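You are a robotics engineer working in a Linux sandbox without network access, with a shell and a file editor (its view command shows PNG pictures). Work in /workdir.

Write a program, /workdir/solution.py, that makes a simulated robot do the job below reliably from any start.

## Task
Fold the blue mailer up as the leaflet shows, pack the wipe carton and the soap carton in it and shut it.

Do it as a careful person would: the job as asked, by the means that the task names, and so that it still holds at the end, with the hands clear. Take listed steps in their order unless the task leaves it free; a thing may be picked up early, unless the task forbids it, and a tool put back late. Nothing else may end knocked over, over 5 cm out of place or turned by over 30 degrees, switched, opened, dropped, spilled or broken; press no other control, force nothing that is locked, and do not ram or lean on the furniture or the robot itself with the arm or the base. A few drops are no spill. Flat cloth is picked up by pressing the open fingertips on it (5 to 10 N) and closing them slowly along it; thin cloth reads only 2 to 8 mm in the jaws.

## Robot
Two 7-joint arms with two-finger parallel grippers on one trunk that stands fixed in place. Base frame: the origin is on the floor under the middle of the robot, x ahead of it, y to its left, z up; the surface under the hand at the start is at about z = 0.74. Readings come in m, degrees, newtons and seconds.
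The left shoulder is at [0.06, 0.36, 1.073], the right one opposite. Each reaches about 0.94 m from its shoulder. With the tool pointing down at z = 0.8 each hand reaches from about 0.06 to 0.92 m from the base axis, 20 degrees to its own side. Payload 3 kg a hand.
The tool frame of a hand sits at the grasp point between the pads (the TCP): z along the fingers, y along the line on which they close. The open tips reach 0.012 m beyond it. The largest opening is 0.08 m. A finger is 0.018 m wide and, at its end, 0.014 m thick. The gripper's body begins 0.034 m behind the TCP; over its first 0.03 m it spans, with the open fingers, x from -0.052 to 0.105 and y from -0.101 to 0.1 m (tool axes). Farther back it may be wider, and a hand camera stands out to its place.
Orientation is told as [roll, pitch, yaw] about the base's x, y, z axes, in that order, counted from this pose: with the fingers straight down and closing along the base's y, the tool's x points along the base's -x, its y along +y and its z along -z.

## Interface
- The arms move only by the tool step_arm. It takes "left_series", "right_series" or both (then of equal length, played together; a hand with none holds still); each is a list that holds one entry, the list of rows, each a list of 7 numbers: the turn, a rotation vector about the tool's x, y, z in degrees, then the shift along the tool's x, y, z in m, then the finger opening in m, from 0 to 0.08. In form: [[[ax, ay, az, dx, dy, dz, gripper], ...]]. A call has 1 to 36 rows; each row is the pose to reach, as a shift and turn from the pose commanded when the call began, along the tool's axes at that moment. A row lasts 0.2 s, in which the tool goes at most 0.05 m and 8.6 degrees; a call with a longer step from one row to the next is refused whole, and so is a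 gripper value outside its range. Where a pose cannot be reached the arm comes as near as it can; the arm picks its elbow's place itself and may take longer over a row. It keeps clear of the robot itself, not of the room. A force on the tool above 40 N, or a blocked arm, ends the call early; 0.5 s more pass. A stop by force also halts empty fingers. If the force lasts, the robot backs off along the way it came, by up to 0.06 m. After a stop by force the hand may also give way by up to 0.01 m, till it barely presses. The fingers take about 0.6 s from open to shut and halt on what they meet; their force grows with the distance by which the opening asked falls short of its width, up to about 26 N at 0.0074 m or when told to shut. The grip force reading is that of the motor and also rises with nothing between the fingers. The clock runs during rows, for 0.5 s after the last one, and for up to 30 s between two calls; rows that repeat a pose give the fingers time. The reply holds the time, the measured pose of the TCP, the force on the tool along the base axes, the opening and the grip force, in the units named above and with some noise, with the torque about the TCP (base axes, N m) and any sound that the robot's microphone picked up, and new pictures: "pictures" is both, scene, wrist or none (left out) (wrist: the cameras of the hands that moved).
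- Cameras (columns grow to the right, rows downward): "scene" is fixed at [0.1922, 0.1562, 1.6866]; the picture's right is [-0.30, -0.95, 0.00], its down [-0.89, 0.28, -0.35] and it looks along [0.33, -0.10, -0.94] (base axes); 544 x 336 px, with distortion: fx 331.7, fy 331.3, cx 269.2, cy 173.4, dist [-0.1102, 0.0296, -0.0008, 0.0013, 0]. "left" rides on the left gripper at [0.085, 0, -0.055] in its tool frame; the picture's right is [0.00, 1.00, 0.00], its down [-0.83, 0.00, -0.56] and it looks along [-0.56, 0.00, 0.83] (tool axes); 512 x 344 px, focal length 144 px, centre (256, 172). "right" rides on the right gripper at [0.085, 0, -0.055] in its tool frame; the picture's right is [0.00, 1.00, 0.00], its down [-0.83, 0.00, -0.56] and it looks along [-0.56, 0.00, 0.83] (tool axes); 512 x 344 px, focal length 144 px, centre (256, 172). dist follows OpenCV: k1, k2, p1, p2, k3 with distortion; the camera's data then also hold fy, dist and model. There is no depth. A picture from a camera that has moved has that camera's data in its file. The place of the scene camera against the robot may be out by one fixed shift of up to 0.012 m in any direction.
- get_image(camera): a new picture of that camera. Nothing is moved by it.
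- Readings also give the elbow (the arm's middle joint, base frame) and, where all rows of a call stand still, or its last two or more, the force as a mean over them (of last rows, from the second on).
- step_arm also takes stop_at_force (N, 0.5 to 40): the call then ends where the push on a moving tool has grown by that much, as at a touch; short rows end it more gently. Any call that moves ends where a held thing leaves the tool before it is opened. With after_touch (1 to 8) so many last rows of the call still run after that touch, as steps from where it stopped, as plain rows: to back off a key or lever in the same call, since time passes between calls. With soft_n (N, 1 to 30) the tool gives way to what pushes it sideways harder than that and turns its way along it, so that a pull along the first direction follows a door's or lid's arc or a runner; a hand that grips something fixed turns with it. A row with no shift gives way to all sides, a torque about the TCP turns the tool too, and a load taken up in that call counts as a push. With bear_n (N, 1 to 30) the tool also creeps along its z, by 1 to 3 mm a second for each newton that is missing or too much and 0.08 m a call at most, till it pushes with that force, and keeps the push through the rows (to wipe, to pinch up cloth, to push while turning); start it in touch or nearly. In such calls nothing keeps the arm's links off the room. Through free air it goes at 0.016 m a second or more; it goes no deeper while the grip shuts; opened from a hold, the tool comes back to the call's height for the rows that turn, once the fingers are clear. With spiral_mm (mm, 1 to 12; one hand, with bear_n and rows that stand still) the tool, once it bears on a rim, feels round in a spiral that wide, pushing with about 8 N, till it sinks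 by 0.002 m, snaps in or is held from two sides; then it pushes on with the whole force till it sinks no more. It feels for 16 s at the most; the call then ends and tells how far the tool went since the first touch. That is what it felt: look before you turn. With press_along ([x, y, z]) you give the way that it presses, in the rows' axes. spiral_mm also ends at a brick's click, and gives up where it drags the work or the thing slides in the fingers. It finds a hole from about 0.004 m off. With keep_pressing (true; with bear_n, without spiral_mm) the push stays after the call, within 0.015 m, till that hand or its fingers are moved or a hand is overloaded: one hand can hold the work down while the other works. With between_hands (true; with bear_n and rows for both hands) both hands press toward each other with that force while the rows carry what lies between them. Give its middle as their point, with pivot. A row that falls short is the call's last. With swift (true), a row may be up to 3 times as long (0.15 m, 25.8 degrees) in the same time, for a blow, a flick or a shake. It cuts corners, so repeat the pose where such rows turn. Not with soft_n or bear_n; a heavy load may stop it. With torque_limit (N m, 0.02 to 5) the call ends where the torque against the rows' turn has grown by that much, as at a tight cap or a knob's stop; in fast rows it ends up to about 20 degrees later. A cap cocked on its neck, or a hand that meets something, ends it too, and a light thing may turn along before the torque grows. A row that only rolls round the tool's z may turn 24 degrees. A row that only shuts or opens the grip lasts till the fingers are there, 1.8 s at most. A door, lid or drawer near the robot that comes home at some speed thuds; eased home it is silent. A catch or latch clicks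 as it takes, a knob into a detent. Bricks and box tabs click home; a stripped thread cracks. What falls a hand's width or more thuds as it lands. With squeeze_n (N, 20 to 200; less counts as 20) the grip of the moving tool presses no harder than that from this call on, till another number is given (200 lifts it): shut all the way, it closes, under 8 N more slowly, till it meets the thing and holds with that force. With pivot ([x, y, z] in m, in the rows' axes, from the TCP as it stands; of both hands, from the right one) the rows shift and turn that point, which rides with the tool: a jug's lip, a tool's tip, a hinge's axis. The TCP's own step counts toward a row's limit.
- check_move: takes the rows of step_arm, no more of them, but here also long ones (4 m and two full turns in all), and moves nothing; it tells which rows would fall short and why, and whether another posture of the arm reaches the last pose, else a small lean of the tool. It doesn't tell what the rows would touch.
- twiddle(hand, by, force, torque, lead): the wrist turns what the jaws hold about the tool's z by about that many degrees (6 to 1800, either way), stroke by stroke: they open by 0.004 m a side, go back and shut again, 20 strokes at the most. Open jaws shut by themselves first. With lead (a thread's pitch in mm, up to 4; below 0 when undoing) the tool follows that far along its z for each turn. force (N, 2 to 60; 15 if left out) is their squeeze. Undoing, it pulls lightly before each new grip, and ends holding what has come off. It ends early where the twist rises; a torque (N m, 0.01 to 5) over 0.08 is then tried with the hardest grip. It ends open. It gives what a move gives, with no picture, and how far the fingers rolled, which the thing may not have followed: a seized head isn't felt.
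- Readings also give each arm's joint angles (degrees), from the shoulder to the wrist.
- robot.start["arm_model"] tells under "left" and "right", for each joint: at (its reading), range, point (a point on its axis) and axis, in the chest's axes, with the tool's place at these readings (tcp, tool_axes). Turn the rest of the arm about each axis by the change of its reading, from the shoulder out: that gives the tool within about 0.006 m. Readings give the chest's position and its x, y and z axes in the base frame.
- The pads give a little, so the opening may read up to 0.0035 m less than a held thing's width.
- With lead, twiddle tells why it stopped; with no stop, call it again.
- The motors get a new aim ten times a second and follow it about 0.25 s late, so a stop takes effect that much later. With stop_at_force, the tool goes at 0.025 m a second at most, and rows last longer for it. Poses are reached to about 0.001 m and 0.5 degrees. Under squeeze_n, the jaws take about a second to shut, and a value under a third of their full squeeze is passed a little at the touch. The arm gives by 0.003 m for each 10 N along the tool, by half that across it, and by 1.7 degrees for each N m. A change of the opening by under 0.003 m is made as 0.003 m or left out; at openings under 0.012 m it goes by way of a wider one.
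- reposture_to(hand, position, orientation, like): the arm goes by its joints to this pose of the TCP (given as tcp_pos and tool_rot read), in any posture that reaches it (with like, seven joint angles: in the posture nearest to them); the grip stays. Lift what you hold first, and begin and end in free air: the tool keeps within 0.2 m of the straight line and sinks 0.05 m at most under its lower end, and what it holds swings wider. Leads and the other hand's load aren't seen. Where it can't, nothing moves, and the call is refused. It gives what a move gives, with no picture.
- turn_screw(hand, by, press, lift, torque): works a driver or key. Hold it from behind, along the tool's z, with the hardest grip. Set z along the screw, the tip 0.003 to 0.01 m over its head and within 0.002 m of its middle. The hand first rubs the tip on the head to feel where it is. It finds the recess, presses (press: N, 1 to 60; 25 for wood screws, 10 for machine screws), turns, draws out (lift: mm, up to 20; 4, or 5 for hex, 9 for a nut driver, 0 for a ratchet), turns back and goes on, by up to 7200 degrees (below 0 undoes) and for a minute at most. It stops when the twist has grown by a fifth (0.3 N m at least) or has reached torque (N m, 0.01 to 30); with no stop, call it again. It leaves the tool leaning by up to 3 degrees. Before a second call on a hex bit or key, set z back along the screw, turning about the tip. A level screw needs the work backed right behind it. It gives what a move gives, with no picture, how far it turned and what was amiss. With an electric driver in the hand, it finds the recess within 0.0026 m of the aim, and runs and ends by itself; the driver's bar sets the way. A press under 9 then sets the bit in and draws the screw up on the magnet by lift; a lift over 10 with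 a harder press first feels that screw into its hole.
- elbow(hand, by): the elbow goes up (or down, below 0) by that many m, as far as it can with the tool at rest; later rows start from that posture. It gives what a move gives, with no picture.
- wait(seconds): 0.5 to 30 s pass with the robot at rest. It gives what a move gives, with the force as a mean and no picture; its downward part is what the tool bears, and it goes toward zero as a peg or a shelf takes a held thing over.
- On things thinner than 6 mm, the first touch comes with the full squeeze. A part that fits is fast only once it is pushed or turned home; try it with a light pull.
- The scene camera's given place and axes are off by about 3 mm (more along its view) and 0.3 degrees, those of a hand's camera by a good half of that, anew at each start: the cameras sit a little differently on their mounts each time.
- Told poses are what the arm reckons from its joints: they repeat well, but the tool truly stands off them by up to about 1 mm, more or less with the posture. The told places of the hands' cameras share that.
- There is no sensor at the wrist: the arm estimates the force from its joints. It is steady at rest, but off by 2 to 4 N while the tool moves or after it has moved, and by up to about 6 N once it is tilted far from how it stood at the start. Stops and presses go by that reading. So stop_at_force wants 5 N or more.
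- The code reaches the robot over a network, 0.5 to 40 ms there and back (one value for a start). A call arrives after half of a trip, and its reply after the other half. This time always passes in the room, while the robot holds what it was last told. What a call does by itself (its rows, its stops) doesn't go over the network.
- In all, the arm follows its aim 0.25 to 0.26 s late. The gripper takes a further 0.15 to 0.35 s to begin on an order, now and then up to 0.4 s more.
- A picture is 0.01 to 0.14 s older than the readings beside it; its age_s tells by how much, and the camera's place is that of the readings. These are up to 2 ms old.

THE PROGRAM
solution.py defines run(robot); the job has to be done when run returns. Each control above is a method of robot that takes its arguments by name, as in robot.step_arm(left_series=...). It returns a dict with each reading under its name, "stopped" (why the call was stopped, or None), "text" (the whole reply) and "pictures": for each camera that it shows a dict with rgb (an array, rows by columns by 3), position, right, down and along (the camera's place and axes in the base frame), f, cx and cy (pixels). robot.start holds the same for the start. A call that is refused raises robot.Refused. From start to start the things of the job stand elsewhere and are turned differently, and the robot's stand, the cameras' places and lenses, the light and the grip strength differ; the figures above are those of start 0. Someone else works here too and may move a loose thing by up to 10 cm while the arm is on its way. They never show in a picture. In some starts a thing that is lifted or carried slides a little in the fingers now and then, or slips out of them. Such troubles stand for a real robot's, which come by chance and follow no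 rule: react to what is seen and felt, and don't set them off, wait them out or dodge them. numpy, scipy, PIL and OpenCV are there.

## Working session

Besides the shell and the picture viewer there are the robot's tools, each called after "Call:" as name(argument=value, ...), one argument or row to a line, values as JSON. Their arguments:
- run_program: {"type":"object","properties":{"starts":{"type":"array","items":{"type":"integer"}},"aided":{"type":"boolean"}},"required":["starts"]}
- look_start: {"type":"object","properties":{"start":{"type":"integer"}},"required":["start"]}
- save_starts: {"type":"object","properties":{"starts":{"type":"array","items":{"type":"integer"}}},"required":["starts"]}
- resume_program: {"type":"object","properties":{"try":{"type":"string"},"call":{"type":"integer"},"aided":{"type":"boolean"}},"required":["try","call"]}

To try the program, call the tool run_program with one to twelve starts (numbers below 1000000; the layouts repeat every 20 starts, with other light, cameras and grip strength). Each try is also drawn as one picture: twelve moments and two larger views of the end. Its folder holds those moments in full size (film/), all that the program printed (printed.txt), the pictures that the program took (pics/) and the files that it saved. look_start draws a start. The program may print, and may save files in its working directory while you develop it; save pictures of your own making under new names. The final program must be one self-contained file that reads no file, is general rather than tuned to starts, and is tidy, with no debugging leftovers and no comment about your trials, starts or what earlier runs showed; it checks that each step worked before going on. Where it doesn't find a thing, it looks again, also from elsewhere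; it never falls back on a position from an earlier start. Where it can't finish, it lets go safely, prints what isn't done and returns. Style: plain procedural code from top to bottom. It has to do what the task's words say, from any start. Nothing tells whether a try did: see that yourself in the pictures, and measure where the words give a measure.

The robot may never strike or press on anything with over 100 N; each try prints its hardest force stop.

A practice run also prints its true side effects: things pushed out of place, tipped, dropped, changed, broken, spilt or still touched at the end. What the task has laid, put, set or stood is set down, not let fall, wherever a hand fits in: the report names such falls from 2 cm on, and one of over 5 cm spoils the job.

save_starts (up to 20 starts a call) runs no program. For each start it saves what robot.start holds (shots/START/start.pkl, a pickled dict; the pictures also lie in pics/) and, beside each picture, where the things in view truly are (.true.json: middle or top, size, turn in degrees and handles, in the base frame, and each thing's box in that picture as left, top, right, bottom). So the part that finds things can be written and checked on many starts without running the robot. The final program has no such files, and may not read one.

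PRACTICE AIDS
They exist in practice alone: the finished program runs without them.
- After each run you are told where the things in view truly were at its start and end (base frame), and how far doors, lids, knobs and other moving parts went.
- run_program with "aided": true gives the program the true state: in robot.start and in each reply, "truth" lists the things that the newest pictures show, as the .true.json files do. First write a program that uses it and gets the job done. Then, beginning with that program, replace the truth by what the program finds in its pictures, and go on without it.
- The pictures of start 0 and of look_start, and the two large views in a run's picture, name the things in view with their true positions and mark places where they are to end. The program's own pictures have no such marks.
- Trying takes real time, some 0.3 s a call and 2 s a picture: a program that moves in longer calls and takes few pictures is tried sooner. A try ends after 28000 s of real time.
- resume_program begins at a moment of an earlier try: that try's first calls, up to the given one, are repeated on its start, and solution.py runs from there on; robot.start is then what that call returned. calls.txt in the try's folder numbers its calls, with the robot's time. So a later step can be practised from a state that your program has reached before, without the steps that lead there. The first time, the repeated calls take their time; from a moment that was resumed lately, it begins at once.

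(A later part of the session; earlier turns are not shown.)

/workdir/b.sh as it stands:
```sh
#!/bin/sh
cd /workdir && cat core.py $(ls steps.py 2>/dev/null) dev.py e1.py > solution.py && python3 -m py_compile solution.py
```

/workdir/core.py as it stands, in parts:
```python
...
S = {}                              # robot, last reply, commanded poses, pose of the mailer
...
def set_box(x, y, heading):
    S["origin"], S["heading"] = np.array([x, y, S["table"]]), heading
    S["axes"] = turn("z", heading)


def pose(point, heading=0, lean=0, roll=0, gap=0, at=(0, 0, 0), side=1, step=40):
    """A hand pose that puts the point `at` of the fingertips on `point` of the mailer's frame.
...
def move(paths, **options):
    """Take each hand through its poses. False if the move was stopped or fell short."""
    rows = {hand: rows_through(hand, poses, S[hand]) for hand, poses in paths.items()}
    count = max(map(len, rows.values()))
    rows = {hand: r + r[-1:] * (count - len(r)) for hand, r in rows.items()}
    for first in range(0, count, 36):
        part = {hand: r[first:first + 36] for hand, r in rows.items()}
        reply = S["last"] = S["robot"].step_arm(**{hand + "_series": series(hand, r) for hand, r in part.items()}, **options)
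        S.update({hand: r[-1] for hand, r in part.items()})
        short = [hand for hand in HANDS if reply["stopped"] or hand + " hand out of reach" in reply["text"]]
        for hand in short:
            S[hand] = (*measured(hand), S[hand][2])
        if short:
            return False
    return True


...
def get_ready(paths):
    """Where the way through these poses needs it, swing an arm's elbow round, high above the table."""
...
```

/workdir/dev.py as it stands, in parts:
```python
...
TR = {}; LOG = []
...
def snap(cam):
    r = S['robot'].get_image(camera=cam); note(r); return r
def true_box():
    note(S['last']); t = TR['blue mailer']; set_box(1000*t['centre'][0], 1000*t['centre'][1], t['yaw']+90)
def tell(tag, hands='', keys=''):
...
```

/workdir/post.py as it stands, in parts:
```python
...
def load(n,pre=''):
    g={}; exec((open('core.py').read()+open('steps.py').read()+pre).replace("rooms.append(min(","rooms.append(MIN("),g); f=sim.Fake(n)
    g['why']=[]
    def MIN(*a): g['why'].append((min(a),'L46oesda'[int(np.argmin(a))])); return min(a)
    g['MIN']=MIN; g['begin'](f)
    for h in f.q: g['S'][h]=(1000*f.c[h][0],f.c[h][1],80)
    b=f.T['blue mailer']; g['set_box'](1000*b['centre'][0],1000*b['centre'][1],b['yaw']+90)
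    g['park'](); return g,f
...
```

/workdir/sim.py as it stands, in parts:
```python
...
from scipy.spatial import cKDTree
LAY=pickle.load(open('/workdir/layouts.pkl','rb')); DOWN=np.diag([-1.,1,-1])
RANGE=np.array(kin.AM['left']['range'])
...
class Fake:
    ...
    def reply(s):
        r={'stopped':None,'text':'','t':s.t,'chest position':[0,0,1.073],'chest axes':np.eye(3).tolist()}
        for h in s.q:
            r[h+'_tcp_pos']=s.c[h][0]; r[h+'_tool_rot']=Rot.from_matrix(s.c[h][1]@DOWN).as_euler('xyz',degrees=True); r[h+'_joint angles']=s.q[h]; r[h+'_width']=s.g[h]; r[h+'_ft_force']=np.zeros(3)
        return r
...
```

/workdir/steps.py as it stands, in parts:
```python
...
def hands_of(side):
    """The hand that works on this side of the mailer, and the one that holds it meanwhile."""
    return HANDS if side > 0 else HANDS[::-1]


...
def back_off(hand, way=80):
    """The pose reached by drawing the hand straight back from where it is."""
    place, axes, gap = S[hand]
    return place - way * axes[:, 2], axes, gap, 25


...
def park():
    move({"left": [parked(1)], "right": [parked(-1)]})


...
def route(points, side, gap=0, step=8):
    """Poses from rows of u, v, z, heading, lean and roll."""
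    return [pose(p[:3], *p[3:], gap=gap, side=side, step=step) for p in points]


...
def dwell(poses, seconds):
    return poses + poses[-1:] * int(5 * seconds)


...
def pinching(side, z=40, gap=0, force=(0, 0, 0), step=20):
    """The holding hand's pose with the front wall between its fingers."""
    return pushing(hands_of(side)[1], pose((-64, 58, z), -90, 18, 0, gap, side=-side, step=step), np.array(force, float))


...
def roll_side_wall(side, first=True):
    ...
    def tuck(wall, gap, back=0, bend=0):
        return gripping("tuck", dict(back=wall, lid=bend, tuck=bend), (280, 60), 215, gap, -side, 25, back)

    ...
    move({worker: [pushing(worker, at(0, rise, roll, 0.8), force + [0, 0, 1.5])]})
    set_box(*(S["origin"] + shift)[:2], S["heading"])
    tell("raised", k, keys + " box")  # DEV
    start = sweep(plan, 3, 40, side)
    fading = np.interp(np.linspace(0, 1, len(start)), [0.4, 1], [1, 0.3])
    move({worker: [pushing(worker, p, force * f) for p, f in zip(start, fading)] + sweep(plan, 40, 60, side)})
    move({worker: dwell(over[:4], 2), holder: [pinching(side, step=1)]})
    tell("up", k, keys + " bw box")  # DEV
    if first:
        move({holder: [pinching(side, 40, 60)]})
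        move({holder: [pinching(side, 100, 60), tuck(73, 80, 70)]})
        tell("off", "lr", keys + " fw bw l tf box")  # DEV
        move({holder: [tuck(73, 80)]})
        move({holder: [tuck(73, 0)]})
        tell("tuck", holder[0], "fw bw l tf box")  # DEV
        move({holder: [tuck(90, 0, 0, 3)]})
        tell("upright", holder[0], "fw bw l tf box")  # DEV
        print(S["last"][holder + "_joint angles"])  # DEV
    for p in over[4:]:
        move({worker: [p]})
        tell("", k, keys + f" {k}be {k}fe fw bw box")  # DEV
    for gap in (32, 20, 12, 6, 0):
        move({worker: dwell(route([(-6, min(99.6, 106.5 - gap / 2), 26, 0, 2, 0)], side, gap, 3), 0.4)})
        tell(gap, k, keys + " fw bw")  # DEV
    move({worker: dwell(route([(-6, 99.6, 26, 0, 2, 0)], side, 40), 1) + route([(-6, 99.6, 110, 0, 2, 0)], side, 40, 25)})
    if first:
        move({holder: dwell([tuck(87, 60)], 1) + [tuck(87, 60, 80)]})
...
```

Call:
resume_program(
  try="036_start2",
  call=121,
  aided=true,
)

```text
start 2: the program ran to its end; ended at 301 s after 10 calls; force stops 0; side effects: mailer flap is still touched; mailer right inner is still touched; picture: runs/039_start2/film.png
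truly, at the start (base frame, m): blue mailer middle [0.413, 0.049, 0.741], turned -89.0 degrees; wipe carton middle [0.625, 0.256, 0.749], turned 5.0 degrees; blue mailer inside top [0.417, 0.049, 0.743], turned -89.0 degrees; soap carton middle [0.554, -0.228, 0.749], turned -51.0 degrees; blue mailer left lid wing middle [0.603, 0.166, 0.741], turned to 0.0 degrees (shut 90.0, open 0.0); blue mailer left back ear middle [0.506, 0.178, 0.741], turned to 0.0 degrees (shut 90.0, open 0.0); blue mailer left wall top middle [0.411, 0.219, 0.741], turned to 0.0 degrees (shut 90.0, open 0.0); blue mailer left inner wall middle [0.411, 0.253, 0.741], turned to 0.0 degrees (shut 90.0, open 0.0); blue mailer left outer wall middle [0.412, 0.184, 0.741], turned to 0.0 degrees (shut 90.0, open 0.0); blue mailer lid middle [0.603, 0.051, 0.741], turned to 0.0 degrees (shut 90.0, open 0.0); blue mailer back wall middle [0.509, 0.05, 0.741], turned to -0.0 degrees (shut 90.0, open 0.0); yellow t-shirt middle [0.521, 0.45, 0.772], its own corners (two of the hem, then the upper outer ends) [[0.442, 0.445, 0.741], [0.514, 0.454, 0.741], [0.57, 0.351, 0.741], [0.466, 0.526, 0.741]], the middle of its top edge [0.605, 0.427, 0.745], 20% lying open; blue mailer tuck flap middle [0.693, 0.052, 0.741], turned to -0.0 degrees (shut 90.0, open 0.0); blue mailer left front ear middle [0.318, 0.177, 0.741], turned to -0.0 degrees (shut 90.0, open 0.0); mailer leaflet middle [0.835, 0.014, 0.873], turned -92.0 degrees; blue mailer right lid wing middle [0.605, -0.065, 0.741], turned to 0.0 degrees (shut 90.0, open 0.0)
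truly, at the end (base frame, m): blue mailer middle [0.441, -0.001, 0.742], turned -89.0 degrees; blue mailer inside top [0.445, -0.001, 0.744], turned -89.0 degrees; soap carton middle [0.554, -0.228, 0.749], turned -51.0 degrees; blue mailer right outer wall middle [0.442, -0.105, 0.775], turned to 88.8 degrees (shut 90.0, open 0.0); blue mailer right inner wall middle [0.442, -0.079, 0.786], turned to 75.0 degrees (shut 90.0, open 0.0); blue mailer right wall top middle [0.442, -0.102, 0.808], turned to 64.7 degrees (shut 90.0, open 0.0); blue mailer right front ear middle [0.402, -0.101, 0.777], turned to 89.4 degrees (shut 90.0, open 0.0); blue mailer tuck flap middle [0.492, 0.001, 0.958], turned to 2.0 degrees (shut 90.0, open 0.0); blue mailer left lid wing middle [0.498, 0.116, 0.868], turned to 0.0 degrees (shut 90.0, open 0.0); blue mailer front wall middle [0.373, -0.002, 0.773], turned to 82.2 degrees (shut 90.0, open 0.0); blue mailer lid middle [0.499, 0.0, 0.868], turned to 2.4 degrees (shut 90.0, open 0.0); blue mailer back wall middle [0.504, 0.0, 0.774], turned to 91.3 degrees (shut 90.0, open 0.0); blue mailer left back ear middle [0.475, 0.103, 0.771], turned to 81.7 degrees (shut 90.0, open 0.0); blue mailer left front ear middle [0.4, 0.103, 0.775], turned to 81.8 degrees (shut 90.0, open 0.0); blue mailer left outer wall middle [0.44, 0.134, 0.742], turned to 0.7 degrees (shut 90.0, open 0.0); blue mailer left wall top middle [0.44, 0.169, 0.742], turned to -0.0 degrees (shut 90.0, open 0.0)
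truly, parts that move: blue mailer left lid wing turns from 90 (shut) to 0 (open) degrees: 0 at the start, 0 to 0 on the way, 0 at the end; blue mailer left back ear turns from 90 (shut) to 0 (open) degrees: 0 at the start, 0 to 81.7 on the way, 81.7 at the end; blue mailer left wall top turns from 90 (shut) to 0 (open) degrees: 0 at the start, 0 to 0 on the way, -0 at the end; blue mailer left inner wall turns from 90 (shut) to 0 (open) degrees: 0 at the start, 0 to 0 on the way, 0 at the end; blue mailer left outer wall turns from 90 (shut) to 0 (open) degrees: 0 at the start, 0 to 0.9 on the way, 0.7 at the end; blue mailer lid turns from 90 (shut) to 0 (open) degrees: 0 at the start, 0 to 2.9 on the way, 2.4 at the end; blue mailer back wall turns from 90 (shut) to 0 (open) degrees: -0 at the start, -0 to 91.3 on the way, 91.3 at the end; blue mailer tuck flap turns from 90 (shut) to 0 (open) degrees: -0 at the start, -0 to 2 on the way, 2 at the end
8 R [ -8.  -99.9  25.6] e [ 0.  -0.3 -0.4] F [-1  0  1] w9.3 row=90.1 rwt=67.7 riw=112.2 fw=83.2 bw=91.3
21 R [ -8.  -98.9  23.1] e [0.  0.7 2.1] F [0 2 6] w9.1 row=90.1 rwt=67.8 riw=112.1 fw=83.3 bw=91.3
19 R [ -7.7 -98.8  23. ] e [0.3 0.8 4. ] F [ 0  3 11] w9.1 row=90.1 rwt=67.8 riw=112.1 fw=83.3 bw=91.3
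16 R [ -7.7 -98.8  22.7] e [0.3 0.8 6.7] F [-1  0 20] w9.3 row=90.0 rwt=68.1 riw=111.9 fw=83.3 bw=91.3
13 R [ -7.6 -98.9  22.5] e [0.4 0.7 9.5] F [-1 -1 25] w9.3 row=90.0 rwt=68.7 riw=111.3 fw=83.4 bw=91.3
held R [ -7.6 -98.9  22.5] e [0.4 0.7 9.5] F [-1 -1 25] w9.3 row=90.0 rwt=69.4 riw=110.6 fw=83.4 bw=91.3
up R [  -8.2 -100.    25.5] e [-0.2 -0.3 -0.5] F [0 0 0] w9.3 row=90.0 rwt=69.0 riw=110.9 fw=83.4 bw=91.3
open R [ -7.8 -99.7  28. ] e [ 0.2 -0.1  0. ] F [1 2 0] w30.6 row=89.0 rwt=65.9 riw=97.7 fw=82.7 bw=91.3
```

```bash
cd /workdir && cat > e1.py <<'E'

def trial():
    set_box(441,-2,0); S['angles']=dict(back=80); S['allow']=5
    keys='row rwt riw fw bw'; side=-1; holder='left'
    g=8
    move({'right': dwell(route([(-8, 99.6, 26, 0, 2, 0)], side, g, 1),1)})
    move({'right': route([(-8, 99.6, 23, 0, 2, 0)], side, g, 1)})
    tell('8', 'r', keys)
    move({holder:[(*S[holder][:2],60,10)]})
    tell('rel', 'r', keys)
    move({holder:[back_off(holder,70),pinching(side, 200, 60,step=40),pinching(side, 100, 60,step=40), pinching(side, 40, 60)]})
    move({holder: [pinching(side)]})
    tell('pinch', 'lr', keys)
    for z in (21,19,17,15,13):
        move({'right': route([(-8, 99.6, z, 0, 2, 0)], side, g, 1)})
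        tell(z, 'r', keys)
        if S['last']['right_ft_force'][2]>20: break
    move({'right': dwell(route([(-8, 99.6, z, 0, 2, 0)], side, g, 1),3)})
    tell('held', 'r', keys)
    move({'right': dwell(route([(-8, 99.6, 26, 0, 2, 0)], side, g, 2),0)})
    tell('up', 'r', keys)
    move({'right': dwell(route([(-8, 99.6, 28, 0, 2, 0)], side, 30, 3), 1)})
    tell('open', 'r', keys)
    move({'right': route([(-8, 99.6, 28, 0, 2, 0)], side, 60, 3),holder: [pinching(side,40,60)]})
    move({'right': route([(-8, 99.6, 120, 0, 2, 0)], side, 60, 30),holder: [pinching(side,110,60)]})
    tell('free', 'r', keys+' box')
    park()
    snap('right')
E
./b.sh
```

```text
(no output)
```

Call:
resume_program(
  try="036_start2",
  call=121,
  aided=true,
)

```text
start 2: the program ran to its end; ended at 311 s after 16 calls; force stops 0; side effects: none; picture: runs/040_start2/film.png
truly, at the start (base frame, m): blue mailer middle [0.413, 0.049, 0.741], turned -89.0 degrees; wipe carton middle [0.625, 0.256, 0.749], turned 5.0 degrees; blue mailer inside top [0.417, 0.049, 0.743], turned -89.0 degrees; soap carton middle [0.554, -0.228, 0.749], turned -51.0 degrees; blue mailer left lid wing middle [0.603, 0.166, 0.741], turned to 0.0 degrees (shut 90.0, open 0.0); blue mailer left back ear middle [0.506, 0.178, 0.741], turned to 0.0 degrees (shut 90.0, open 0.0); blue mailer left wall top middle [0.411, 0.219, 0.741], turned to 0.0 degrees (shut 90.0, open 0.0); blue mailer left inner wall middle [0.411, 0.253, 0.741], turned to 0.0 degrees (shut 90.0, open 0.0); blue mailer left outer wall middle [0.412, 0.184, 0.741], turned to 0.0 degrees (shut 90.0, open 0.0); blue mailer lid middle [0.603, 0.051, 0.741], turned to 0.0 degrees (shut 90.0, open 0.0);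 blue mailer back wall middle [0.509, 0.05, 0.741], turned to -0.0 degrees (shut 90.0, open 0.0); yellow t-shirt middle [0.521, 0.45, 0.772], its own corners (two of the hem, then the upper outer ends) [[0.442, 0.445, 0.741], [0.514, 0.454, 0.741], [0.57, 0.351, 0.741], [0.466, 0.526, 0.741]], the middle of its top edge [0.605, 0.427, 0.745], 20% lying open; blue mailer tuck flap middle [0.693, 0.052, 0.741], turned to -0.0 degrees (shut 90.0, open 0.0); blue mailer left front ear middle [0.318, 0.177, 0.741], turned to -0.0 degrees (shut 90.0, open 0.0); mailer leaflet middle [0.835, 0.014, 0.873], turned -92.0 degrees; blue mailer right lid wing middle [0.605, -0.065, 0.741], turned to 0.0 degrees (shut 90.0, open 0.0)
truly, at the end (base frame, m): blue mailer middle [0.441, -0.001, 0.741], turned -90.0 degrees; wipe carton middle [0.625, 0.256, 0.749], turned 5.0 degrees; blue mailer inside top [0.445, 0.0, 0.743], turned -90.0 degrees; soap carton middle [0.554, -0.228, 0.749], turned -51.0 degrees; blue mailer left lid wing middle [0.503, 0.115, 0.868], turned to 0.0 degrees (shut 90.0, open 0.0); blue mailer right lid wing middle [0.504, -0.116, 0.868], turned to -0.3 degrees (shut 90.0, open 0.0); blue mailer left inner wall middle [0.44, 0.204, 0.743], turned to 0.3 degrees (shut 90.0, open 0.0); blue mailer right wall top middle [0.442, -0.101, 0.805], turned to 74.5 degrees (shut 90.0, open 0.0); blue mailer left wall top middle [0.44, 0.169, 0.742], turned to -0.0 degrees (shut 90.0, open 0.0); blue mailer right outer wall middle [0.442, -0.104, 0.773], turned to 89.8 degrees (shut 90.0, open 0.0); blue mailer left back ear middle [0.476, 0.104, 0.772], turned to 81.7 degrees (shut 90.0, open 0.0); blue mailer left front ear middle [0.404, 0.103, 0.772],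 turned to 81.8 degrees (shut 90.0, open 0.0); blue mailer left outer wall middle [0.44, 0.134, 0.742], turned to 0.6 degrees (shut 90.0, open 0.0); blue mailer right inner wall middle [0.442, -0.097, 0.775], turned to 104.6 degrees (shut 90.0, open 0.0); yellow t-shirt middle [0.521, 0.45, 0.772], its own corners (two of the hem, then the upper outer ends) [[0.442, 0.445, 0.741], [0.514, 0.454, 0.741], [0.57, 0.351, 0.741], [0.466, 0.526, 0.741]], the middle of its top edge [0.605, 0.427, 0.745], 20% lying open; blue mailer tuck flap middle [0.501, 0.0, 0.957], turned to 1.4 degrees (shut 90.0, open 0.0)
truly, parts that move: blue mailer left lid wing turns from 90 (shut) to 0 (open) degrees: 0 at the start, 0 to 0 on the way, 0 at the end; blue mailer left back ear turns from 90 (shut) to 0 (open) degrees: 0 at the start, 0 to 81.7 on the way, 81.7 at the end; blue mailer left wall top turns from 90 (shut) to 0 (open) degrees: 0 at the start, 0 to 0 on the way, -0 at the end; blue mailer left inner wall turns from 90 (shut) to 0 (open) degrees: 0 at the start, 0 to 0.3 on the way, 0.3 at the end; blue mailer left outer wall turns from 90 (shut) to 0 (open) degrees: 0 at the start, 0 to 0.9 on the way, 0.6 at the end; blue mailer lid turns from 90 (shut) to 0 (open) degrees: 0 at the start, 0 to 2.9 on the way, 1 at the end; blue mailer back wall turns from 90 (shut) to 0 (open) degrees: -0 at the start, -0 to 91.3 on the way, 90.2 at the end; blue mailer tuck flap turns from 90 (shut) to 0 (open) degrees: -0 at the start, -0 to 1.9 on the way, 1.4 at the end
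8 R [ -7.9 -99.6  24.3] e [0.1 0.  1.3] F [0 1 3] w9.1 row=90.1 rwt=67.8 riw=112.2 fw=83.3 bw=91.3
rel R [  -8.1 -100.1   23.3] e [-0.1 -0.5  0.3] F [1 1 1] w9.1 row=90.1 rwt=67.7 riw=112.2 fw=83.3 bw=91.3
pinch L [-64.3  57.8  40.1] e [-0.3 -0.2  0.1] F [2 0 0] w2.7 R [ -8.5 -99.3  23.1] e [-0.5  0.3  0.1] F [0 2 0] w9.1 row=90.1 rwt=67.2 riw=112.7 fw=89.2 bw=91.3
21 R [ -8.5 -99.3  22.8] e [-0.5  0.3  1.8] F [-1  1  5] w9.1 row=90.1 rwt=67.2 riw=112.7 fw=89.2 bw=91.3
19 R [ -8.5 -99.2  22.7] e [-0.5  0.4  3.7] F [-2  0 11] w9.1 row=90.1 rwt=67.2 riw=112.7 fw=89.2 bw=91.3
17 R [ -8.4 -99.   22.5] e [-0.4  0.6  5.5] F [-2 -2 17] w9.1 row=90.1 rwt=67.6 riw=112.4 fw=89.3 bw=91.3
15 R [ -8.4 -99.5  22. ] e [-0.4  0.1  7. ] F [-3 -2 20] w9.3 row=89.9 rwt=73.5 riw=106.7 fw=89.2 bw=90.6
held R [ -8.3 -99.4  21.6] e [-0.3  0.2  6.6] F [-2 -2 20] w9.3 row=89.8 rwt=76.8 riw=103.4 fw=89.2 bw=90.6
up R [ -8.4 -99.4  25. ] e [-0.4  0.3 -1. ] F [1 2 0] w9.3 row=89.8 rwt=76.6 riw=103.7 fw=89.3 bw=90.6
open R [ -8.9 -99.9  28.1] e [-0.9 -0.2  0.1] F [1 1 1] w30.4 row=89.8 rwt=74.8 riw=104.3 fw=89.6 bw=90.3
free R [  -8.6 -100.4  119.6] e [-0.6 -0.7 -0.4] F [2 0 0] w60.4 row=89.8 rwt=74.5 riw=104.6 fw=89.3 bw=90.2 box [0 1 1] 0.0 0
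```

```bash
cd /workdir && python3 - <<'E'
import pickle
L=pickle.load(open('runs/040_start2/log.pkl','rb'))
print(L[9][0].keys()); print([l[:60] for l in L[9][0]['text'].splitlines()])
print([round(r['right_gripper_force']) for r,_ in L])
E
tail -9 runs/040_start2/calls.txt
cat > e1.py <<'E'

def trial():
    set_box(441,-1,0); S['angles']=dict(back=80); S['allow']=5
    keys='row rwt riw fw bw'; side=-1; holder='left'
    g=30
    for z in (21,19,17,15,13,11):
        move({'right': dwell(route([(-8, 99.6, z, 0, 2, 0)], side, g, 1),0.6)})
        tell(z, 'r', keys)
        if S['last']['right_ft_force'][2]>22: break
    move({'right': dwell(route([(-8, 99.6, z, 0, 2, 0)], side, g, 1),4)})
    tell('held', 'r', keys)
    move({'right': dwell(route([(-8, 99.6, 26, 0, 2, 0)], side, g, 2),0)})
    tell('up', 'r', keys)
    move({'right': route([(-8, 99.6, 28, 0, 2, 0)], side, 60, 3),holder: [pinching(side,40,60)]})
    move({'right': route([(-8, 99.6, 120, 0, 2, 0)], side, 60, 30),holder: [pinching(side,110,60)]})
    park()
    tell('free', 'r', keys+' box')
E
./b.sh
```

```text
dict_keys(['stopped', 'text', 't', 'left_tcp_pos', 'left_tool_rot', 'left_ft_force', 'left_mean force', 'left_moment', 'left_width', 'left_gripper_force', 'left_joint angles', 'left_elbow', 'right_tcp_pos', 'right_tool_rot', 'right_ft_force', 'right_mean force', 'right_moment', 'right_width', 'right_gripper_force', 'right_joint angles', 'right_elbow', "right joints allow a turn about the tool's z of", 'chest position', 'chest axes', 'truth'])
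['t: 301.9', 'left_tcp_pos: [0.3766, 0.0596, 0.7913]', 'left_tool_rot: [0.1, -18.1, -90.0]', 'left_ft_force: [2.0, -0.1, 0.1]', 'left_mean force: [2.11, -0.12, 0.03]', 'left_moment: [-0.18, -0.19, 0.11]', 'left_width: 0.0027', 'left_gripper_force: 32.6', 'left_joint angles: [-47.7, 66.1, 67.0, 144.8, -95.7, 39.5, 4', 'left_elbow: [0.319, 0.532, 1.172]', 'right_tcp_pos: [0.4323, -0.1014, 0.7736]', 'right_tool_rot: [-0.2, -1.9, -0.1]', 'right_ft_force: [-2.3, -1.8, 19.9]', 'right_mean force: [-2.5, -2.02, 20.35]', 'right_moment: [-0.15, 0.25, -0.03]', 'right_width: 0.0093', 'right_gripper_force: 9.6', 'right_joint angles: [-42.0, 60.1, 67.0, 137.5, -86.2, 53.5, ', 'right_elbow: [0.3261, -0.498, 1.202]', "right joints allow a turn about the tool's z of: [30.0, -290", 'chest position: [-0.0002, 0.0001, 1.0729]', 'chest axes: [[1.0, 0.0, 0.0003], [0.0, 1.0, 0.0], [-0.0003, ']
[9, 9, 8, 8, 9, 8, 8, 8, 9, 10, 9, 0, 0, 0, 0]
129 297.2 s step_arm
130 298.2 s step_arm
131 301.9 s step_arm
132 303.6 s step_arm
133 305.3 s step_arm
134 306.9 s step_arm
135 308.2 s step_arm
136 310.9 s step_arm
137 310.9 s get_image
```

Call:
resume_program(
  try="040_start2",
  call=133,
  aided=true,
)

```text
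start 2: the program ran to its end; ended at 328 s after 11 calls; force stops 0; side effects: none; picture: runs/041_start2/film.png
truly, at the start (base frame, m): blue mailer middle [0.413, 0.049, 0.741], turned -89.0 degrees; wipe carton middle [0.625, 0.256, 0.749], turned 5.0 degrees; blue mailer inside top [0.417, 0.049, 0.743], turned -89.0 degrees; soap carton middle [0.554, -0.228, 0.749], turned -51.0 degrees; blue mailer left lid wing middle [0.603, 0.166, 0.741], turned to 0.0 degrees (shut 90.0, open 0.0); blue mailer left back ear middle [0.506, 0.178, 0.741], turned to 0.0 degrees (shut 90.0, open 0.0); blue mailer left wall top middle [0.411, 0.219, 0.741], turned to 0.0 degrees (shut 90.0, open 0.0); blue mailer left inner wall middle [0.411, 0.253, 0.741], turned to 0.0 degrees (shut 90.0, open 0.0); blue mailer left outer wall middle [0.412, 0.184, 0.741], turned to 0.0 degrees (shut 90.0, open 0.0); blue mailer lid middle [0.603, 0.051, 0.741], turned to 0.0 degrees (shut 90.0, open 0.0); blue mailer back wall middle [0.509, 0.05, 0.741], turned to -0.0 degrees (shut 90.0, open 0.0); yellow t-shirt middle [0.521, 0.45, 0.772], its own corners (two of the hem, then the upper outer ends) [[0.442, 0.445, 0.741], [0.514, 0.454, 0.741], [0.57, 0.351, 0.741], [0.466, 0.526, 0.741]], the middle of its top edge [0.605, 0.427, 0.745], 20% lying open; blue mailer tuck flap middle [0.693, 0.052, 0.741], turned to -0.0 degrees (shut 90.0, open 0.0); blue mailer left front ear middle [0.318, 0.177, 0.741], turned to -0.0 degrees (shut 90.0, open 0.0); mailer leaflet middle [0.835, 0.014, 0.873], turned -92.0 degrees; blue mailer right lid wing middle [0.605, -0.065, 0.741], turned to 0.0 degrees (shut 90.0, open 0.0)
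truly, at the end (base frame, m): blue mailer middle [0.441, -0.001, 0.741], turned -89.0 degrees; wipe carton middle [0.625, 0.256, 0.749], turned 5.0 degrees; blue mailer inside top [0.445, -0.001, 0.743], turned -89.0 degrees; soap carton middle [0.554, -0.228, 0.749], turned -51.0 degrees; blue mailer left lid wing middle [0.509, 0.116, 0.868], turned to 0.0 degrees (shut 90.0, open 0.0); blue mailer right lid wing middle [0.511, -0.115, 0.868], turned to -0.3 degrees (shut 90.0, open 0.0); blue mailer left inner wall middle [0.439, 0.204, 0.743], turned to 0.3 degrees (shut 90.0, open 0.0); blue mailer right wall top middle [0.442, -0.101, 0.805], turned to 87.3 degrees (shut 90.0, open 0.0); blue mailer left wall top middle [0.44, 0.169, 0.742], turned to -0.0 degrees (shut 90.0, open 0.0); blue mailer right outer wall middle [0.442, -0.104, 0.773], turned to 89.6 degrees (shut 90.0, open 0.0); blue mailer left back ear middle [0.477, 0.104, 0.773], turned to 81.7 degrees (shut 90.0, open 0.0); blue mailer left outer wall middle [0.44, 0.134, 0.742], turned to 0.5 degrees (shut 90.0, open 0.0); blue mailer left front ear middle [0.405, 0.103, 0.772], turned to 81.8 degrees (shut 90.0, open 0.0); blue mailer right inner wall middle [0.442, -0.097, 0.774], turned to 92.0 degrees (shut 90.0, open 0.0); yellow t-shirt middle [0.521, 0.45, 0.772], its own corners (two of the hem, then the upper outer ends) [[0.442, 0.445, 0.741], [0.514, 0.454, 0.741], [0.57, 0.351, 0.741], [0.466, 0.526, 0.741]], the middle of its top edge [0.605, 0.427, 0.745], 20% lying open; blue mailer lid middle [0.51, 0.0, 0.867], turned to 0.6 degrees (shut 90.0, open 0.0)
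truly, parts that move: blue mailer left lid wing turns from 90 (shut) to 0 (open) degrees: 0 at the start, 0 to 0 on the way, 0 at the end; blue mailer left back ear turns from 90 (shut) to 0 (open) degrees: 0 at the start, 0 to 81.7 on the way, 81.7 at the end; blue mailer left wall top turns from 90 (shut) to 0 (open) degrees: 0 at the start, 0 to 0 on the way, -0 at the end; blue mailer left inner wall turns from 90 (shut) to 0 (open) degrees: 0 at the start, 0 to 0.3 on the way, 0.3 at the end; blue mailer left outer wall turns from 90 (shut) to 0 (open) degrees: 0 at the start, 0 to 0.9 on the way, 0.5 at the end; blue mailer lid turns from 90 (shut) to 0 (open) degrees: 0 at the start, 0 to 2.9 on the way, 0.6 at the end; blue mailer back wall turns from 90 (shut) to 0 (open) degrees: -0 at the start, -0 to 91.3 on the way, 87.7 at the end; blue mailer tuck flap turns from 90 (shut) to 0 (open) degrees: -0 at the start, -0 to 1.9 on the way, 1.4 at the end
21 R [  -7.2 -100.2   22. ] e [ 0.8 -0.7  1. ] F [ 1 -1  3] w30.4 row=89.7 rwt=74.8 riw=104.4 fw=89.7 bw=83.7
19 R [ -7.2 -99.5  21.7] e [0.8 0.  2.7] F [ 0 -2  8] w30.4 row=90.1 rwt=76.8 riw=102.3 fw=89.7 bw=83.8
!! heard: click, click
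17 R [ -7.2 -99.   21.4] e [0.8 0.5 4.4] F [-1 -1 11] w30.4 row=90.4 rwt=79.5 riw=99.8 fw=89.7 bw=86.9
15 R [ -7.5 -98.8  21. ] e [0.5 0.7 6. ] F [ 0  0 17] w30.4 row=90.4 rwt=79.8 riw=99.5 fw=89.7 bw=87.4
13 R [ -7.4 -98.5  20.1] e [0.6 1.  7.1] F [ 0 -2 21] w30.4 row=90.4 rwt=87.5 riw=92.9 fw=89.7 bw=87.5
11 R [ -7.4 -98.4  20. ] e [0.6 1.1 9. ] F [ 0 -3 24] w30.4 row=90.4 rwt=88.4 riw=92.0 fw=89.7 bw=87.5
held R [ -7.4 -98.4  20. ] e [0.6 1.1 9. ] F [ 0 -2 24] w30.4 row=90.4 rwt=88.4 riw=92.0 fw=89.7 bw=87.5
up R [ -7.4 -99.4  25.8] e [ 0.6  0.1 -0.2] F [2 0 0] w30.4 row=89.6 rwt=87.3 riw=92.0 fw=89.7 bw=87.7
free R [   1.1 -251.   158.4] e [ 1.1 -1.1 -1.6] F [2 0 0] w80.0 row=89.6 rwt=87.3 riw=92.0 fw=89.7 bw=87.7 box [0 0 1] 1.0 0
```

```bash
cd /workdir && python3 - <<'E'
s=open('steps.py').read()
i=s.index('    for p in over[4:]:')
j=s.index('    if first:\n        move({holder: dwell([tuck(87')
s=s[:i]+'''    move({worker: over[4:]})
    tell("down", k, keys + f" {k}be {k}fe fw bw box")  # DEV
    for gap in (32, 20, 9):
        move({worker: dwell(route([(-6, min(99.6, 106.5 - gap / 2), 26, 0, 2, 0)], side, gap, 3), 0.6)})
    tell(gap, k, keys + " fw bw")  # DEV
    for z in (20,18,16,14,11):
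        move({worker: dwell(route([(-6, 99.6, z, 0, 2, 0)], side, 9, 1), 0.4)})
        tell(z, k, keys + " fw bw")  # DEV
    move({worker: route([(-6, 99.6, 26, 0, 2, 0)], side, 9, 2)+dwell(route([(-6, 99.6, 26, 0, 2, 0)], side, 40), 1) + route([(-6, 99.6, 110, 0, 2, 0)], side, 40, 25)})
'''+s[j:]
s=s.replace('''        tell("off", "lr", keys + " fw bw l tf box")  # DEV
''','').replace('''        tell("tuck", holder[0], "fw bw l tf box")  # DEV
''','').replace('''        print(S["last"][holder + "_joint angles"])  # DEV
''','').replace('tuck(73','tuck(70')
open('steps.py','w').write(s)
s=open('core.py').read()
s=s.replace('''        if short:
            return False
''','''        if "left the tool" in (reply["stopped"] or ""):
            return move({hand: poses[-1:] for hand, poses in paths.items()})
        if short:
            return False
''')
open('core.py','w').write(s)
E
cat > e1.py <<'E'

def trial():
    set_box(438,-5,0); S['angles']=dict(back=80)
    roll_side_wall(-1)
    park(); true_box(); S['angles']=dict(back=88)
    roll_side_wall(1,False)
    park(); snap('right'); snap('left'); snap('scene')
    print([(h[0],round(r)) for h,r,c in S['rooms']])
E
./b.sh
```

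```text
(no output)
```

Call:
resume_program(
  try="032_start2",
  call=96,
  aided=true,
)

```text
start 2: the program ran to its end; ended at 339 s after 45 calls; force stops 1, the hardest at 40 N; side effects: mailer front is still touched; mailer left side is still touched; mailer left inner is still touched; picture: runs/042_start2/film.png
truly, at the start (base frame, m): blue mailer middle [0.413, 0.049, 0.741], turned -89.0 degrees; wipe carton middle [0.625, 0.256, 0.749], turned 5.0 degrees; blue mailer inside top [0.417, 0.049, 0.743], turned -89.0 degrees; soap carton middle [0.554, -0.228, 0.749], turned -51.0 degrees; blue mailer left lid wing middle [0.603, 0.166, 0.741], turned to 0.0 degrees (shut 90.0, open 0.0); blue mailer left back ear middle [0.506, 0.178, 0.741], turned to 0.0 degrees (shut 90.0, open 0.0); blue mailer left wall top middle [0.411, 0.219, 0.741], turned to 0.0 degrees (shut 90.0, open 0.0); blue mailer left inner wall middle [0.411, 0.253, 0.741], turned to 0.0 degrees (shut 90.0, open 0.0); blue mailer left outer wall middle [0.412, 0.184, 0.741], turned to 0.0 degrees (shut 90.0, open 0.0); blue mailer lid middle [0.603, 0.051, 0.741], turned to 0.0 degrees (shut 90.0, open 0.0); blue mailer back wall middle [0.509, 0.05, 0.741], turned to -0.0 degrees (shut 90.0, open 0.0); yellow t-shirt middle [0.521, 0.45, 0.772], its own corners (two of the hem, then the upper outer ends) [[0.442, 0.445, 0.741], [0.514, 0.454, 0.741], [0.57, 0.351, 0.741], [0.466, 0.526, 0.741]], the middle of its top edge [0.605, 0.427, 0.745], 20% lying open; blue mailer tuck flap middle [0.693, 0.052, 0.741], turned to -0.0 degrees (shut 90.0, open 0.0); blue mailer left front ear middle [0.318, 0.177, 0.741], turned to -0.0 degrees (shut 90.0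, open 0.0); mailer leaflet middle [0.835, 0.014, 0.873], turned -92.0 degrees; blue mailer right lid wing middle [0.605, -0.065, 0.741], turned to 0.0 degrees (shut 90.0, open 0.0)
truly, at the end (base frame, m): blue mailer middle [0.437, -0.002, 0.742], turned -90.0 degrees; wipe carton middle [0.625, 0.256, 0.749], turned 5.0 degrees; blue mailer inside top [0.441, -0.002, 0.744], turned -90.0 degrees; soap carton middle [0.554, -0.228, 0.749], turned -51.0 degrees; blue mailer left inner wall middle [0.437, 0.095, 0.776], turned to 107.8 degrees (shut 90.0, open 0.0); blue mailer left outer wall middle [0.437, 0.102, 0.774], turned to 89.9 degrees (shut 90.0, open 0.0); blue mailer left wall top middle [0.437, 0.099, 0.806], turned to 72.3 degrees (shut 90.0, open 0.0); blue mailer left front ear middle [0.401, 0.099, 0.773], turned to 89.6 degrees (shut 90.0, open 0.0); blue mailer left back ear middle [0.474, 0.099, 0.773], turned to 89.6 degrees (shut 90.0, open 0.0); blue mailer right front ear middle [0.402, -0.102, 0.774], turned to 89.6 degrees (shut 90.0, open 0.0); blue mailer front wall middle [0.373, -0.002, 0.774], turned to 88.8 degrees (shut 90.0, open 0.0); blue mailer right inner wall middle [0.438, -0.098, 0.776], turned to 99.3 degrees (shut 90.0, open 0.0); blue mailer right wall top middle [0.438, -0.102, 0.806], turned to 80.0 degrees (shut 90.0, open 0.0); blue mailer right outer wall middle [0.438, -0.105, 0.774], turned to 89.6 degrees (shut 90.0, open 0.0); blue mailer right back ear middle [0.474, -0.102, 0.774], turned to 89.6 degrees (shut 90.0, open 0.0); blue mailer left lid wing middle [0.507, 0.114, 0.868], turned to 0.0 degrees (shut 90.0, open 0.0)
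truly, parts that move: blue mailer left lid wing turns from 90 (shut) to 0 (open) degrees: 0 at the start, 0 to 0 on the way, 0 at the end; blue mailer left back ear turns from 90 (shut) to 0 (open) degrees: 0 at the start, 0 to 89.6 on the way, 89.6 at the end; blue mailer left wall top turns from 90 (shut) to 0 (open) degrees: 0 at the start, -0.1 to 98.2 on the way, 72.3 at the end; blue mailer left inner wall turns from 90 (shut) to 0 (open) degrees: 0 at the start, 0 to 107.8 on the way, 107.8 at the end; blue mailer left outer wall turns from 90 (shut) to 0 (open) degrees: 0 at the start, 0 to 89.9 on the way, 89.9 at the end; blue mailer lid turns from 90 (shut) to 0 (open) degrees: 0 at the start, -0.6 to 4.9 on the way, 1.3 at the end; blue mailer back wall turns from 90 (shut) to 0 (open) degrees: -0 at the start, -0 to 90.9 on the way, 88.5 at the end; blue mailer tuck flap turns from 90 (shut) to 0 (open) degrees: -0 at the start, -0.3 to 5.1 on the way, 1.3 at the end
raised R [   1.3 -244.6    4.7] e [-0.  -2.   0.2] F [ 1 -5  0] w0.0 row=1.8 rwt=0.9 riw=0.7 box [ 0 -1  2] 0.0 0
up R [ -5.6 -97.7  95.8] e [ 0.3 -0.5 -0.2] F [1 0 2] w25.1 row=75.9 rwt=60.9 riw=10.8 bw=71.2 box [2 2 2] 1.0 0
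upright L [ 54.6  60.4 216.4] e [ 0.1  0.3 -0.7] F [1 3 0] w2.7 fw=79.9 bw=90.9 l=2.7 tf=2.3 box [3 4 2] 0.0 0
down R [ -5.9 -84.4  30.8] e [0.1 2.5 4.8] F [-1  7 10] w45.0 row=86.9 rwt=49.8 riw=89.8 rbe=89.3 rfe=88.7 fw=81.3 bw=88.8 box [-2  2  2] 2.0 0
9 R [ -6.1 -99.   25.5] e [-0.1  0.6 -0.5] F [ 1  1 -1] w9.5 row=90.3 rwt=61.6 riw=117.7 fw=82.8 bw=88.9
20 R [ -5.4 -98.7  23. ] e [0.6 0.9 3. ] F [1 4 7] w9.3 row=90.2 rwt=63.9 riw=115.8 fw=83.1 bw=89.0
18 R [ -5.4 -98.7  22.7] e [0.6 0.9 4.7] F [ 1  3 12] w9.3 row=90.1 rwt=67.1 riw=112.8 fw=83.2 bw=89.0
16 R [ -5.7 -98.6  22.2] e [0.3 1.  6.2] F [ 0  2 18] w9.7 row=90.0 rwt=70.9 riw=108.9 fw=83.4 bw=89.1
14 R [ -5.9 -98.6  21.4] e [0.1 1.1 7.4] F [ 0  0 20] w9.9 row=89.8 rwt=76.8 riw=103.0 fw=83.8 bw=89.1
!! heard: click, click
11 R [ -5.9 -98.5  20.9] e [0.1 1.1 9.9] F [-1  0 27] w10.1 row=89.6 rwt=80.9 riw=98.9 fw=87.5 bw=89.1
free row=89.6 rwt=80.3 riw=99.0 fw=87.6 bw=89.2 box [-1  4  1] 0.0 0
raised L [  2.9 244.7   4.6] e [1.6 2.1 0. ] F [2 4 0] w0.0 low=1.9 lwt=1.0 liw=0.8 box [-1  1  2] 0.0 0
up L [-6.2 98.5 96.5] e [-0.3  0.5  0.5] F [-1  2  2] w24.9 low=77.2 lwt=57.6 liw=11.2 bw=89.2 box [ 1 -1  2] 0.0 0
down L [-6.3 88.6 26.3] e [-0.3  0.6  0.3] F [-2  0  3] w44.3 low=88.7 lwt=98.2 liw=45.3 lbe=89.5 lfe=89.5 fw=89.5 bw=88.5 box [ 0 -1  2] 0.0 0
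!! stopped in row 5 (right hand): F at 40 N 
STOPPED L [ -5.5 100.7  28.7] e [0. 0. 0.] F [ 0 -1  0] w9.3 R [-63.6 -57.4  39.7] e [0. 0. 0.] F [3 1 0] w2.9
```

```bash
cd /workdir && tail -5 runs/042_start2/calls.txt && python3 - <<'E'
import pickle
L=pickle.load(open('layouts.pkl','rb'))
print(L[2]['wipe carton'],L[2]['soap carton'])
print(sorted({tuple(L[n][k]['size']) for n in range(20) for k in ('wipe carton','soap carton','blue mailer')}))
s=open('steps.py').read()
i=s.index('    for gap in (32, 20, 9):')
s=s[:i]+'''    if not first:
        move({holder: [pinching(side, 40, 50)]})
    lock_side_wall(side)
    if first:
        move({holder: [tuck(90, 60, 0, 2)]})
    move({holder: [back_off(holder)]})
    tell("free", "", keys + " fw bw box")  # DEV


def lock_side_wall(side):
    hand = hands_of(side)[0]
    k = "lr"[side < 0]; keys = f"{k}ow {k}wt {k}iw"  # DEV

    def astride(z, gap, step=3):
        return route([(-6, min(99.6, 106.5 - gap / 2), z, 0, 2, 0)], side, gap, step)

    move({hand: dwell(astride(26, 32), 0.8) + dwell(astride(26, 20), 0.8) + dwell(astride(26, 9), 1.2)})
    for gap in (9, 24):
        move({hand: astride(26, gap)})
        move({hand: dwell(astride(12.5, gap, 1), 1.5)})
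        tell(gap, k, keys + " fw bw")  # DEV
        move({hand: astride(26, gap)})
    move({hand: astride(110, 24, 25)})


def pack(name, side):
    hand = hands_of(side)[0]
    t = TR[name + " carton"]  # DEV
    (u, v, _), heading = (1000 * np.array(t["centre"]) - S["origin"]) @ S["axes"], t["yaw"] - S["heading"]  # DEV
    heading = (side * heading + 150) % 180 - 150

    def at(z, gap, step):
        return pose((u, side * v, z), heading, gap=gap, side=side, step=step)

    width = 1000 * min(t["size"][:2])  # DEV
    length = 1000 * max(t["size"][:2])  # DEV
    way = route([(-25, 170, 95, 0, 3, 0), (-10, 34, 95, 0, 3, 0)], side, 0, 25)
    get_ready({hand: [at(100, 80, 40), at(6, 80, 20), at(100, 80, 40)] + way})
    move({hand: [at(100, 80, 40), at(6, 80, 20)]})
    move({hand: [at(6, 0, 20)]})
    tell("grip", hand[0])  # DEV
    move({hand: [at(95, 0, 20)] + way + route([(-2, 34, 76, 0, 3, 0)], side, 0, 10) + route([(7, 34, 76, 0, 3, 0), (3, 34, 76, 0, 3, 0)], side, 0, 3)})
    tell("over", hand[0], "bw l box")  # DEV
    snap(hand)  # DEV
    move({hand: route([(3, 34, 23, 0, 3, 0)], side, 0, 6)})
    tell("in", hand[0], "bw l box")  # DEV
    move({hand: route([(3, 34, 23, 0, 3, 0)], side, width + 9, 6)})
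    move({hand: route([(-5, 34, 100, 0, 3, 0), (-25, 120, 140, 0, 3, 0)], side, width + 9, 25)})
    tell("out", hand[0], "bw l box")  # DEV
'''
open('steps.py','w').write(s)
E
cat > e1.py <<'E'

def trial():
    set_box(437,-2,0); S['angles']=dict(back=88)
    move({'right': [pinching(1, 40, 50)]})
    lock_side_wall(1)
    move({'right': [back_off('right')]})
    park(); snap('right'); snap('left'); true_box()
    pack('wipe',1); park(); true_box()
    pack('soap',-1); park(); snap('right'); snap('left'); snap('scene')
    print([(h[0],round(r)) for h,r,c in S['rooms']])
E
./b.sh
```

```text
137 328.9 s step_arm
138 333.6 s step_arm
139 335.0 s step_arm
140 336.5 s step_arm
141 338.7 s step_arm
{'name': 'wipe carton', 'centre': [0.625, 0.256, 0.749], 'size': [0.115, 0.054, 0.018], 'yaw': 5.0, 'tilt': 0, 'foot_top_z': [0.74, 0.758], 'box': [257, 121, 283, 170]} {'name': 'soap carton', 'centre': [0.554, -0.228, 0.749], 'size': [0.085, 0.052, 0.018], 'yaw': -51.0, 'tilt': 0, 'foot_top_z': [0.74, 0.758], 'box': [13, 89, 65, 138]}
[(0.085, 0.052, 0.018), (0.115, 0.054, 0.018), (0.206, 0.128, 0.003)]
```

Call:
resume_program(
  try="042_start2",
  call=138,
  aided=true,
)

```text
start 2: the program ran to its end; ended at 343 s after 4 calls; force stops 1, the hardest at 42 N; side effects: mailer left side is still touched; mailer left inner is still touched; picture: runs/043_start2/film.png
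truly, at the start (base frame, m): blue mailer middle [0.413, 0.049, 0.741], turned -89.0 degrees; wipe carton middle [0.625, 0.256, 0.749], turned 5.0 degrees; blue mailer inside top [0.417, 0.049, 0.743], turned -89.0 degrees; soap carton middle [0.554, -0.228, 0.749], turned -51.0 degrees; blue mailer left lid wing middle [0.603, 0.166, 0.741], turned to 0.0 degrees (shut 90.0, open 0.0); blue mailer left back ear middle [0.506, 0.178, 0.741], turned to 0.0 degrees (shut 90.0, open 0.0); blue mailer left wall top middle [0.411, 0.219, 0.741], turned to 0.0 degrees (shut 90.0, open 0.0); blue mailer left inner wall middle [0.411, 0.253, 0.741], turned to 0.0 degrees (shut 90.0, open 0.0); blue mailer left outer wall middle [0.412, 0.184, 0.741], turned to 0.0 degrees (shut 90.0, open 0.0); blue mailer lid middle [0.603, 0.051, 0.741], turned to 0.0 degrees (shut 90.0, open 0.0); blue mailer back wall middle [0.509, 0.05, 0.741], turned to -0.0 degrees (shut 90.0, open 0.0); yellow t-shirt middle [0.521, 0.45, 0.772], its own corners (two of the hem, then the upper outer ends) [[0.442, 0.445, 0.741], [0.514, 0.454, 0.741], [0.57, 0.351, 0.741], [0.466, 0.526, 0.741]], the middle of its top edge [0.605, 0.427, 0.745], 20% lying open; blue mailer tuck flap middle [0.693, 0.052, 0.741], turned to -0.0 degrees (shut 90.0, open 0.0); blue mailer left front ear middle [0.318, 0.177, 0.741], turned to -0.0 degrees (shut 90.0, open 0.0); mailer leaflet middle [0.835, 0.014, 0.873], turned -92.0 degrees; blue mailer right lid wing middle [0.605, -0.065, 0.741], turned to 0.0 degrees (shut 90.0, open 0.0)
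truly, at the end (base frame, m): blue mailer middle [0.435, 0.001, 0.741], turned -90.0 degrees; wipe carton middle [0.625, 0.256, 0.749], turned 5.0 degrees; blue mailer inside top [0.439, 0.001, 0.743], turned -90.0 degrees; soap carton middle [0.554, -0.228, 0.749], turned -51.0 degrees; blue mailer left inner wall middle [0.435, 0.092, 0.776], turned to 92.5 degrees (shut 90.0, open 0.0); blue mailer left outer wall middle [0.435, 0.104, 0.773], turned to 89.8 degrees (shut 90.0, open 0.0); blue mailer left wall top middle [0.435, 0.101, 0.805], turned to 76.8 degrees (shut 90.0, open 0.0); blue mailer left front ear middle [0.4, 0.101, 0.772], turned to 89.6 degrees (shut 90.0, open 0.0); blue mailer left back ear middle [0.471, 0.101, 0.772], turned to 89.6 degrees (shut 90.0, open 0.0); blue mailer right front ear middle [0.399, -0.099, 0.772], turned to 89.6 degrees (shut 90.0, open 0.0); blue mailer front wall middle [0.371, 0.001, 0.773], turned to 89.5 degrees (shut 90.0, open 0.0); blue mailer right inner wall middle [0.435, -0.096, 0.775], turned to 99.1 degrees (shut 90.0, open 0.0); blue mailer right wall top middle [0.435, -0.1, 0.805], turned to 80.2 degrees (shut 90.0, open 0.0); blue mailer right outer wall middle [0.435, -0.103, 0.773], turned to 89.6 degrees (shut 90.0, open 0.0); blue mailer right back ear middle [0.471, -0.1, 0.772], turned to 89.6 degrees (shut 90.0, open 0.0); blue mailer left lid wing middle [0.502, 0.116, 0.868], turned to 0.0 degrees (shut 90.0, open 0.0)
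truly, parts that move: blue mailer left lid wing turns from 90 (shut) to 0 (open) degrees: 0 at the start, 0 to 0 on the way, 0 at the end; blue mailer left back ear turns from 90 (shut) to 0 (open) degrees: 0 at the start, 0 to 89.8 on the way, 89.6 at the end; blue mailer left wall top turns from 90 (shut) to 0 (open) degrees: 0 at the start, -0.1 to 98.3 on the way, 76.8 at the end; blue mailer left inner wall turns from 90 (shut) to 0 (open) degrees: 0 at the start, 0 to 92.5 on the way, 92.5 at the end; blue mailer left outer wall turns from 90 (shut) to 0 (open) degrees: 0 at the start, 0 to 90.3 on the way, 89.8 at the end; blue mailer lid turns from 90 (shut) to 0 (open) degrees: 0 at the start, -0.6 to 4.9 on the way, 1.3 at the end; blue mailer back wall turns from 90 (shut) to 0 (open) degrees: -0 at the start, -0 to 90.9 on the way, 88.5 at the end; blue mailer tuck flap turns from 90 (shut) to 0 (open) degrees: -0 at the start, -0.3 to 5.1 on the way, 1.3 at the end
!! stopped in row 15 (left hand): F at 42 N 
STOPPED L [-6.  99.3 26.7] e [0. 0. 0.] F [0 1 2] w16.1 R [-63.8 -58.9  40.1] e [0. 0. 0.] F [2 0 0] w50.2
```

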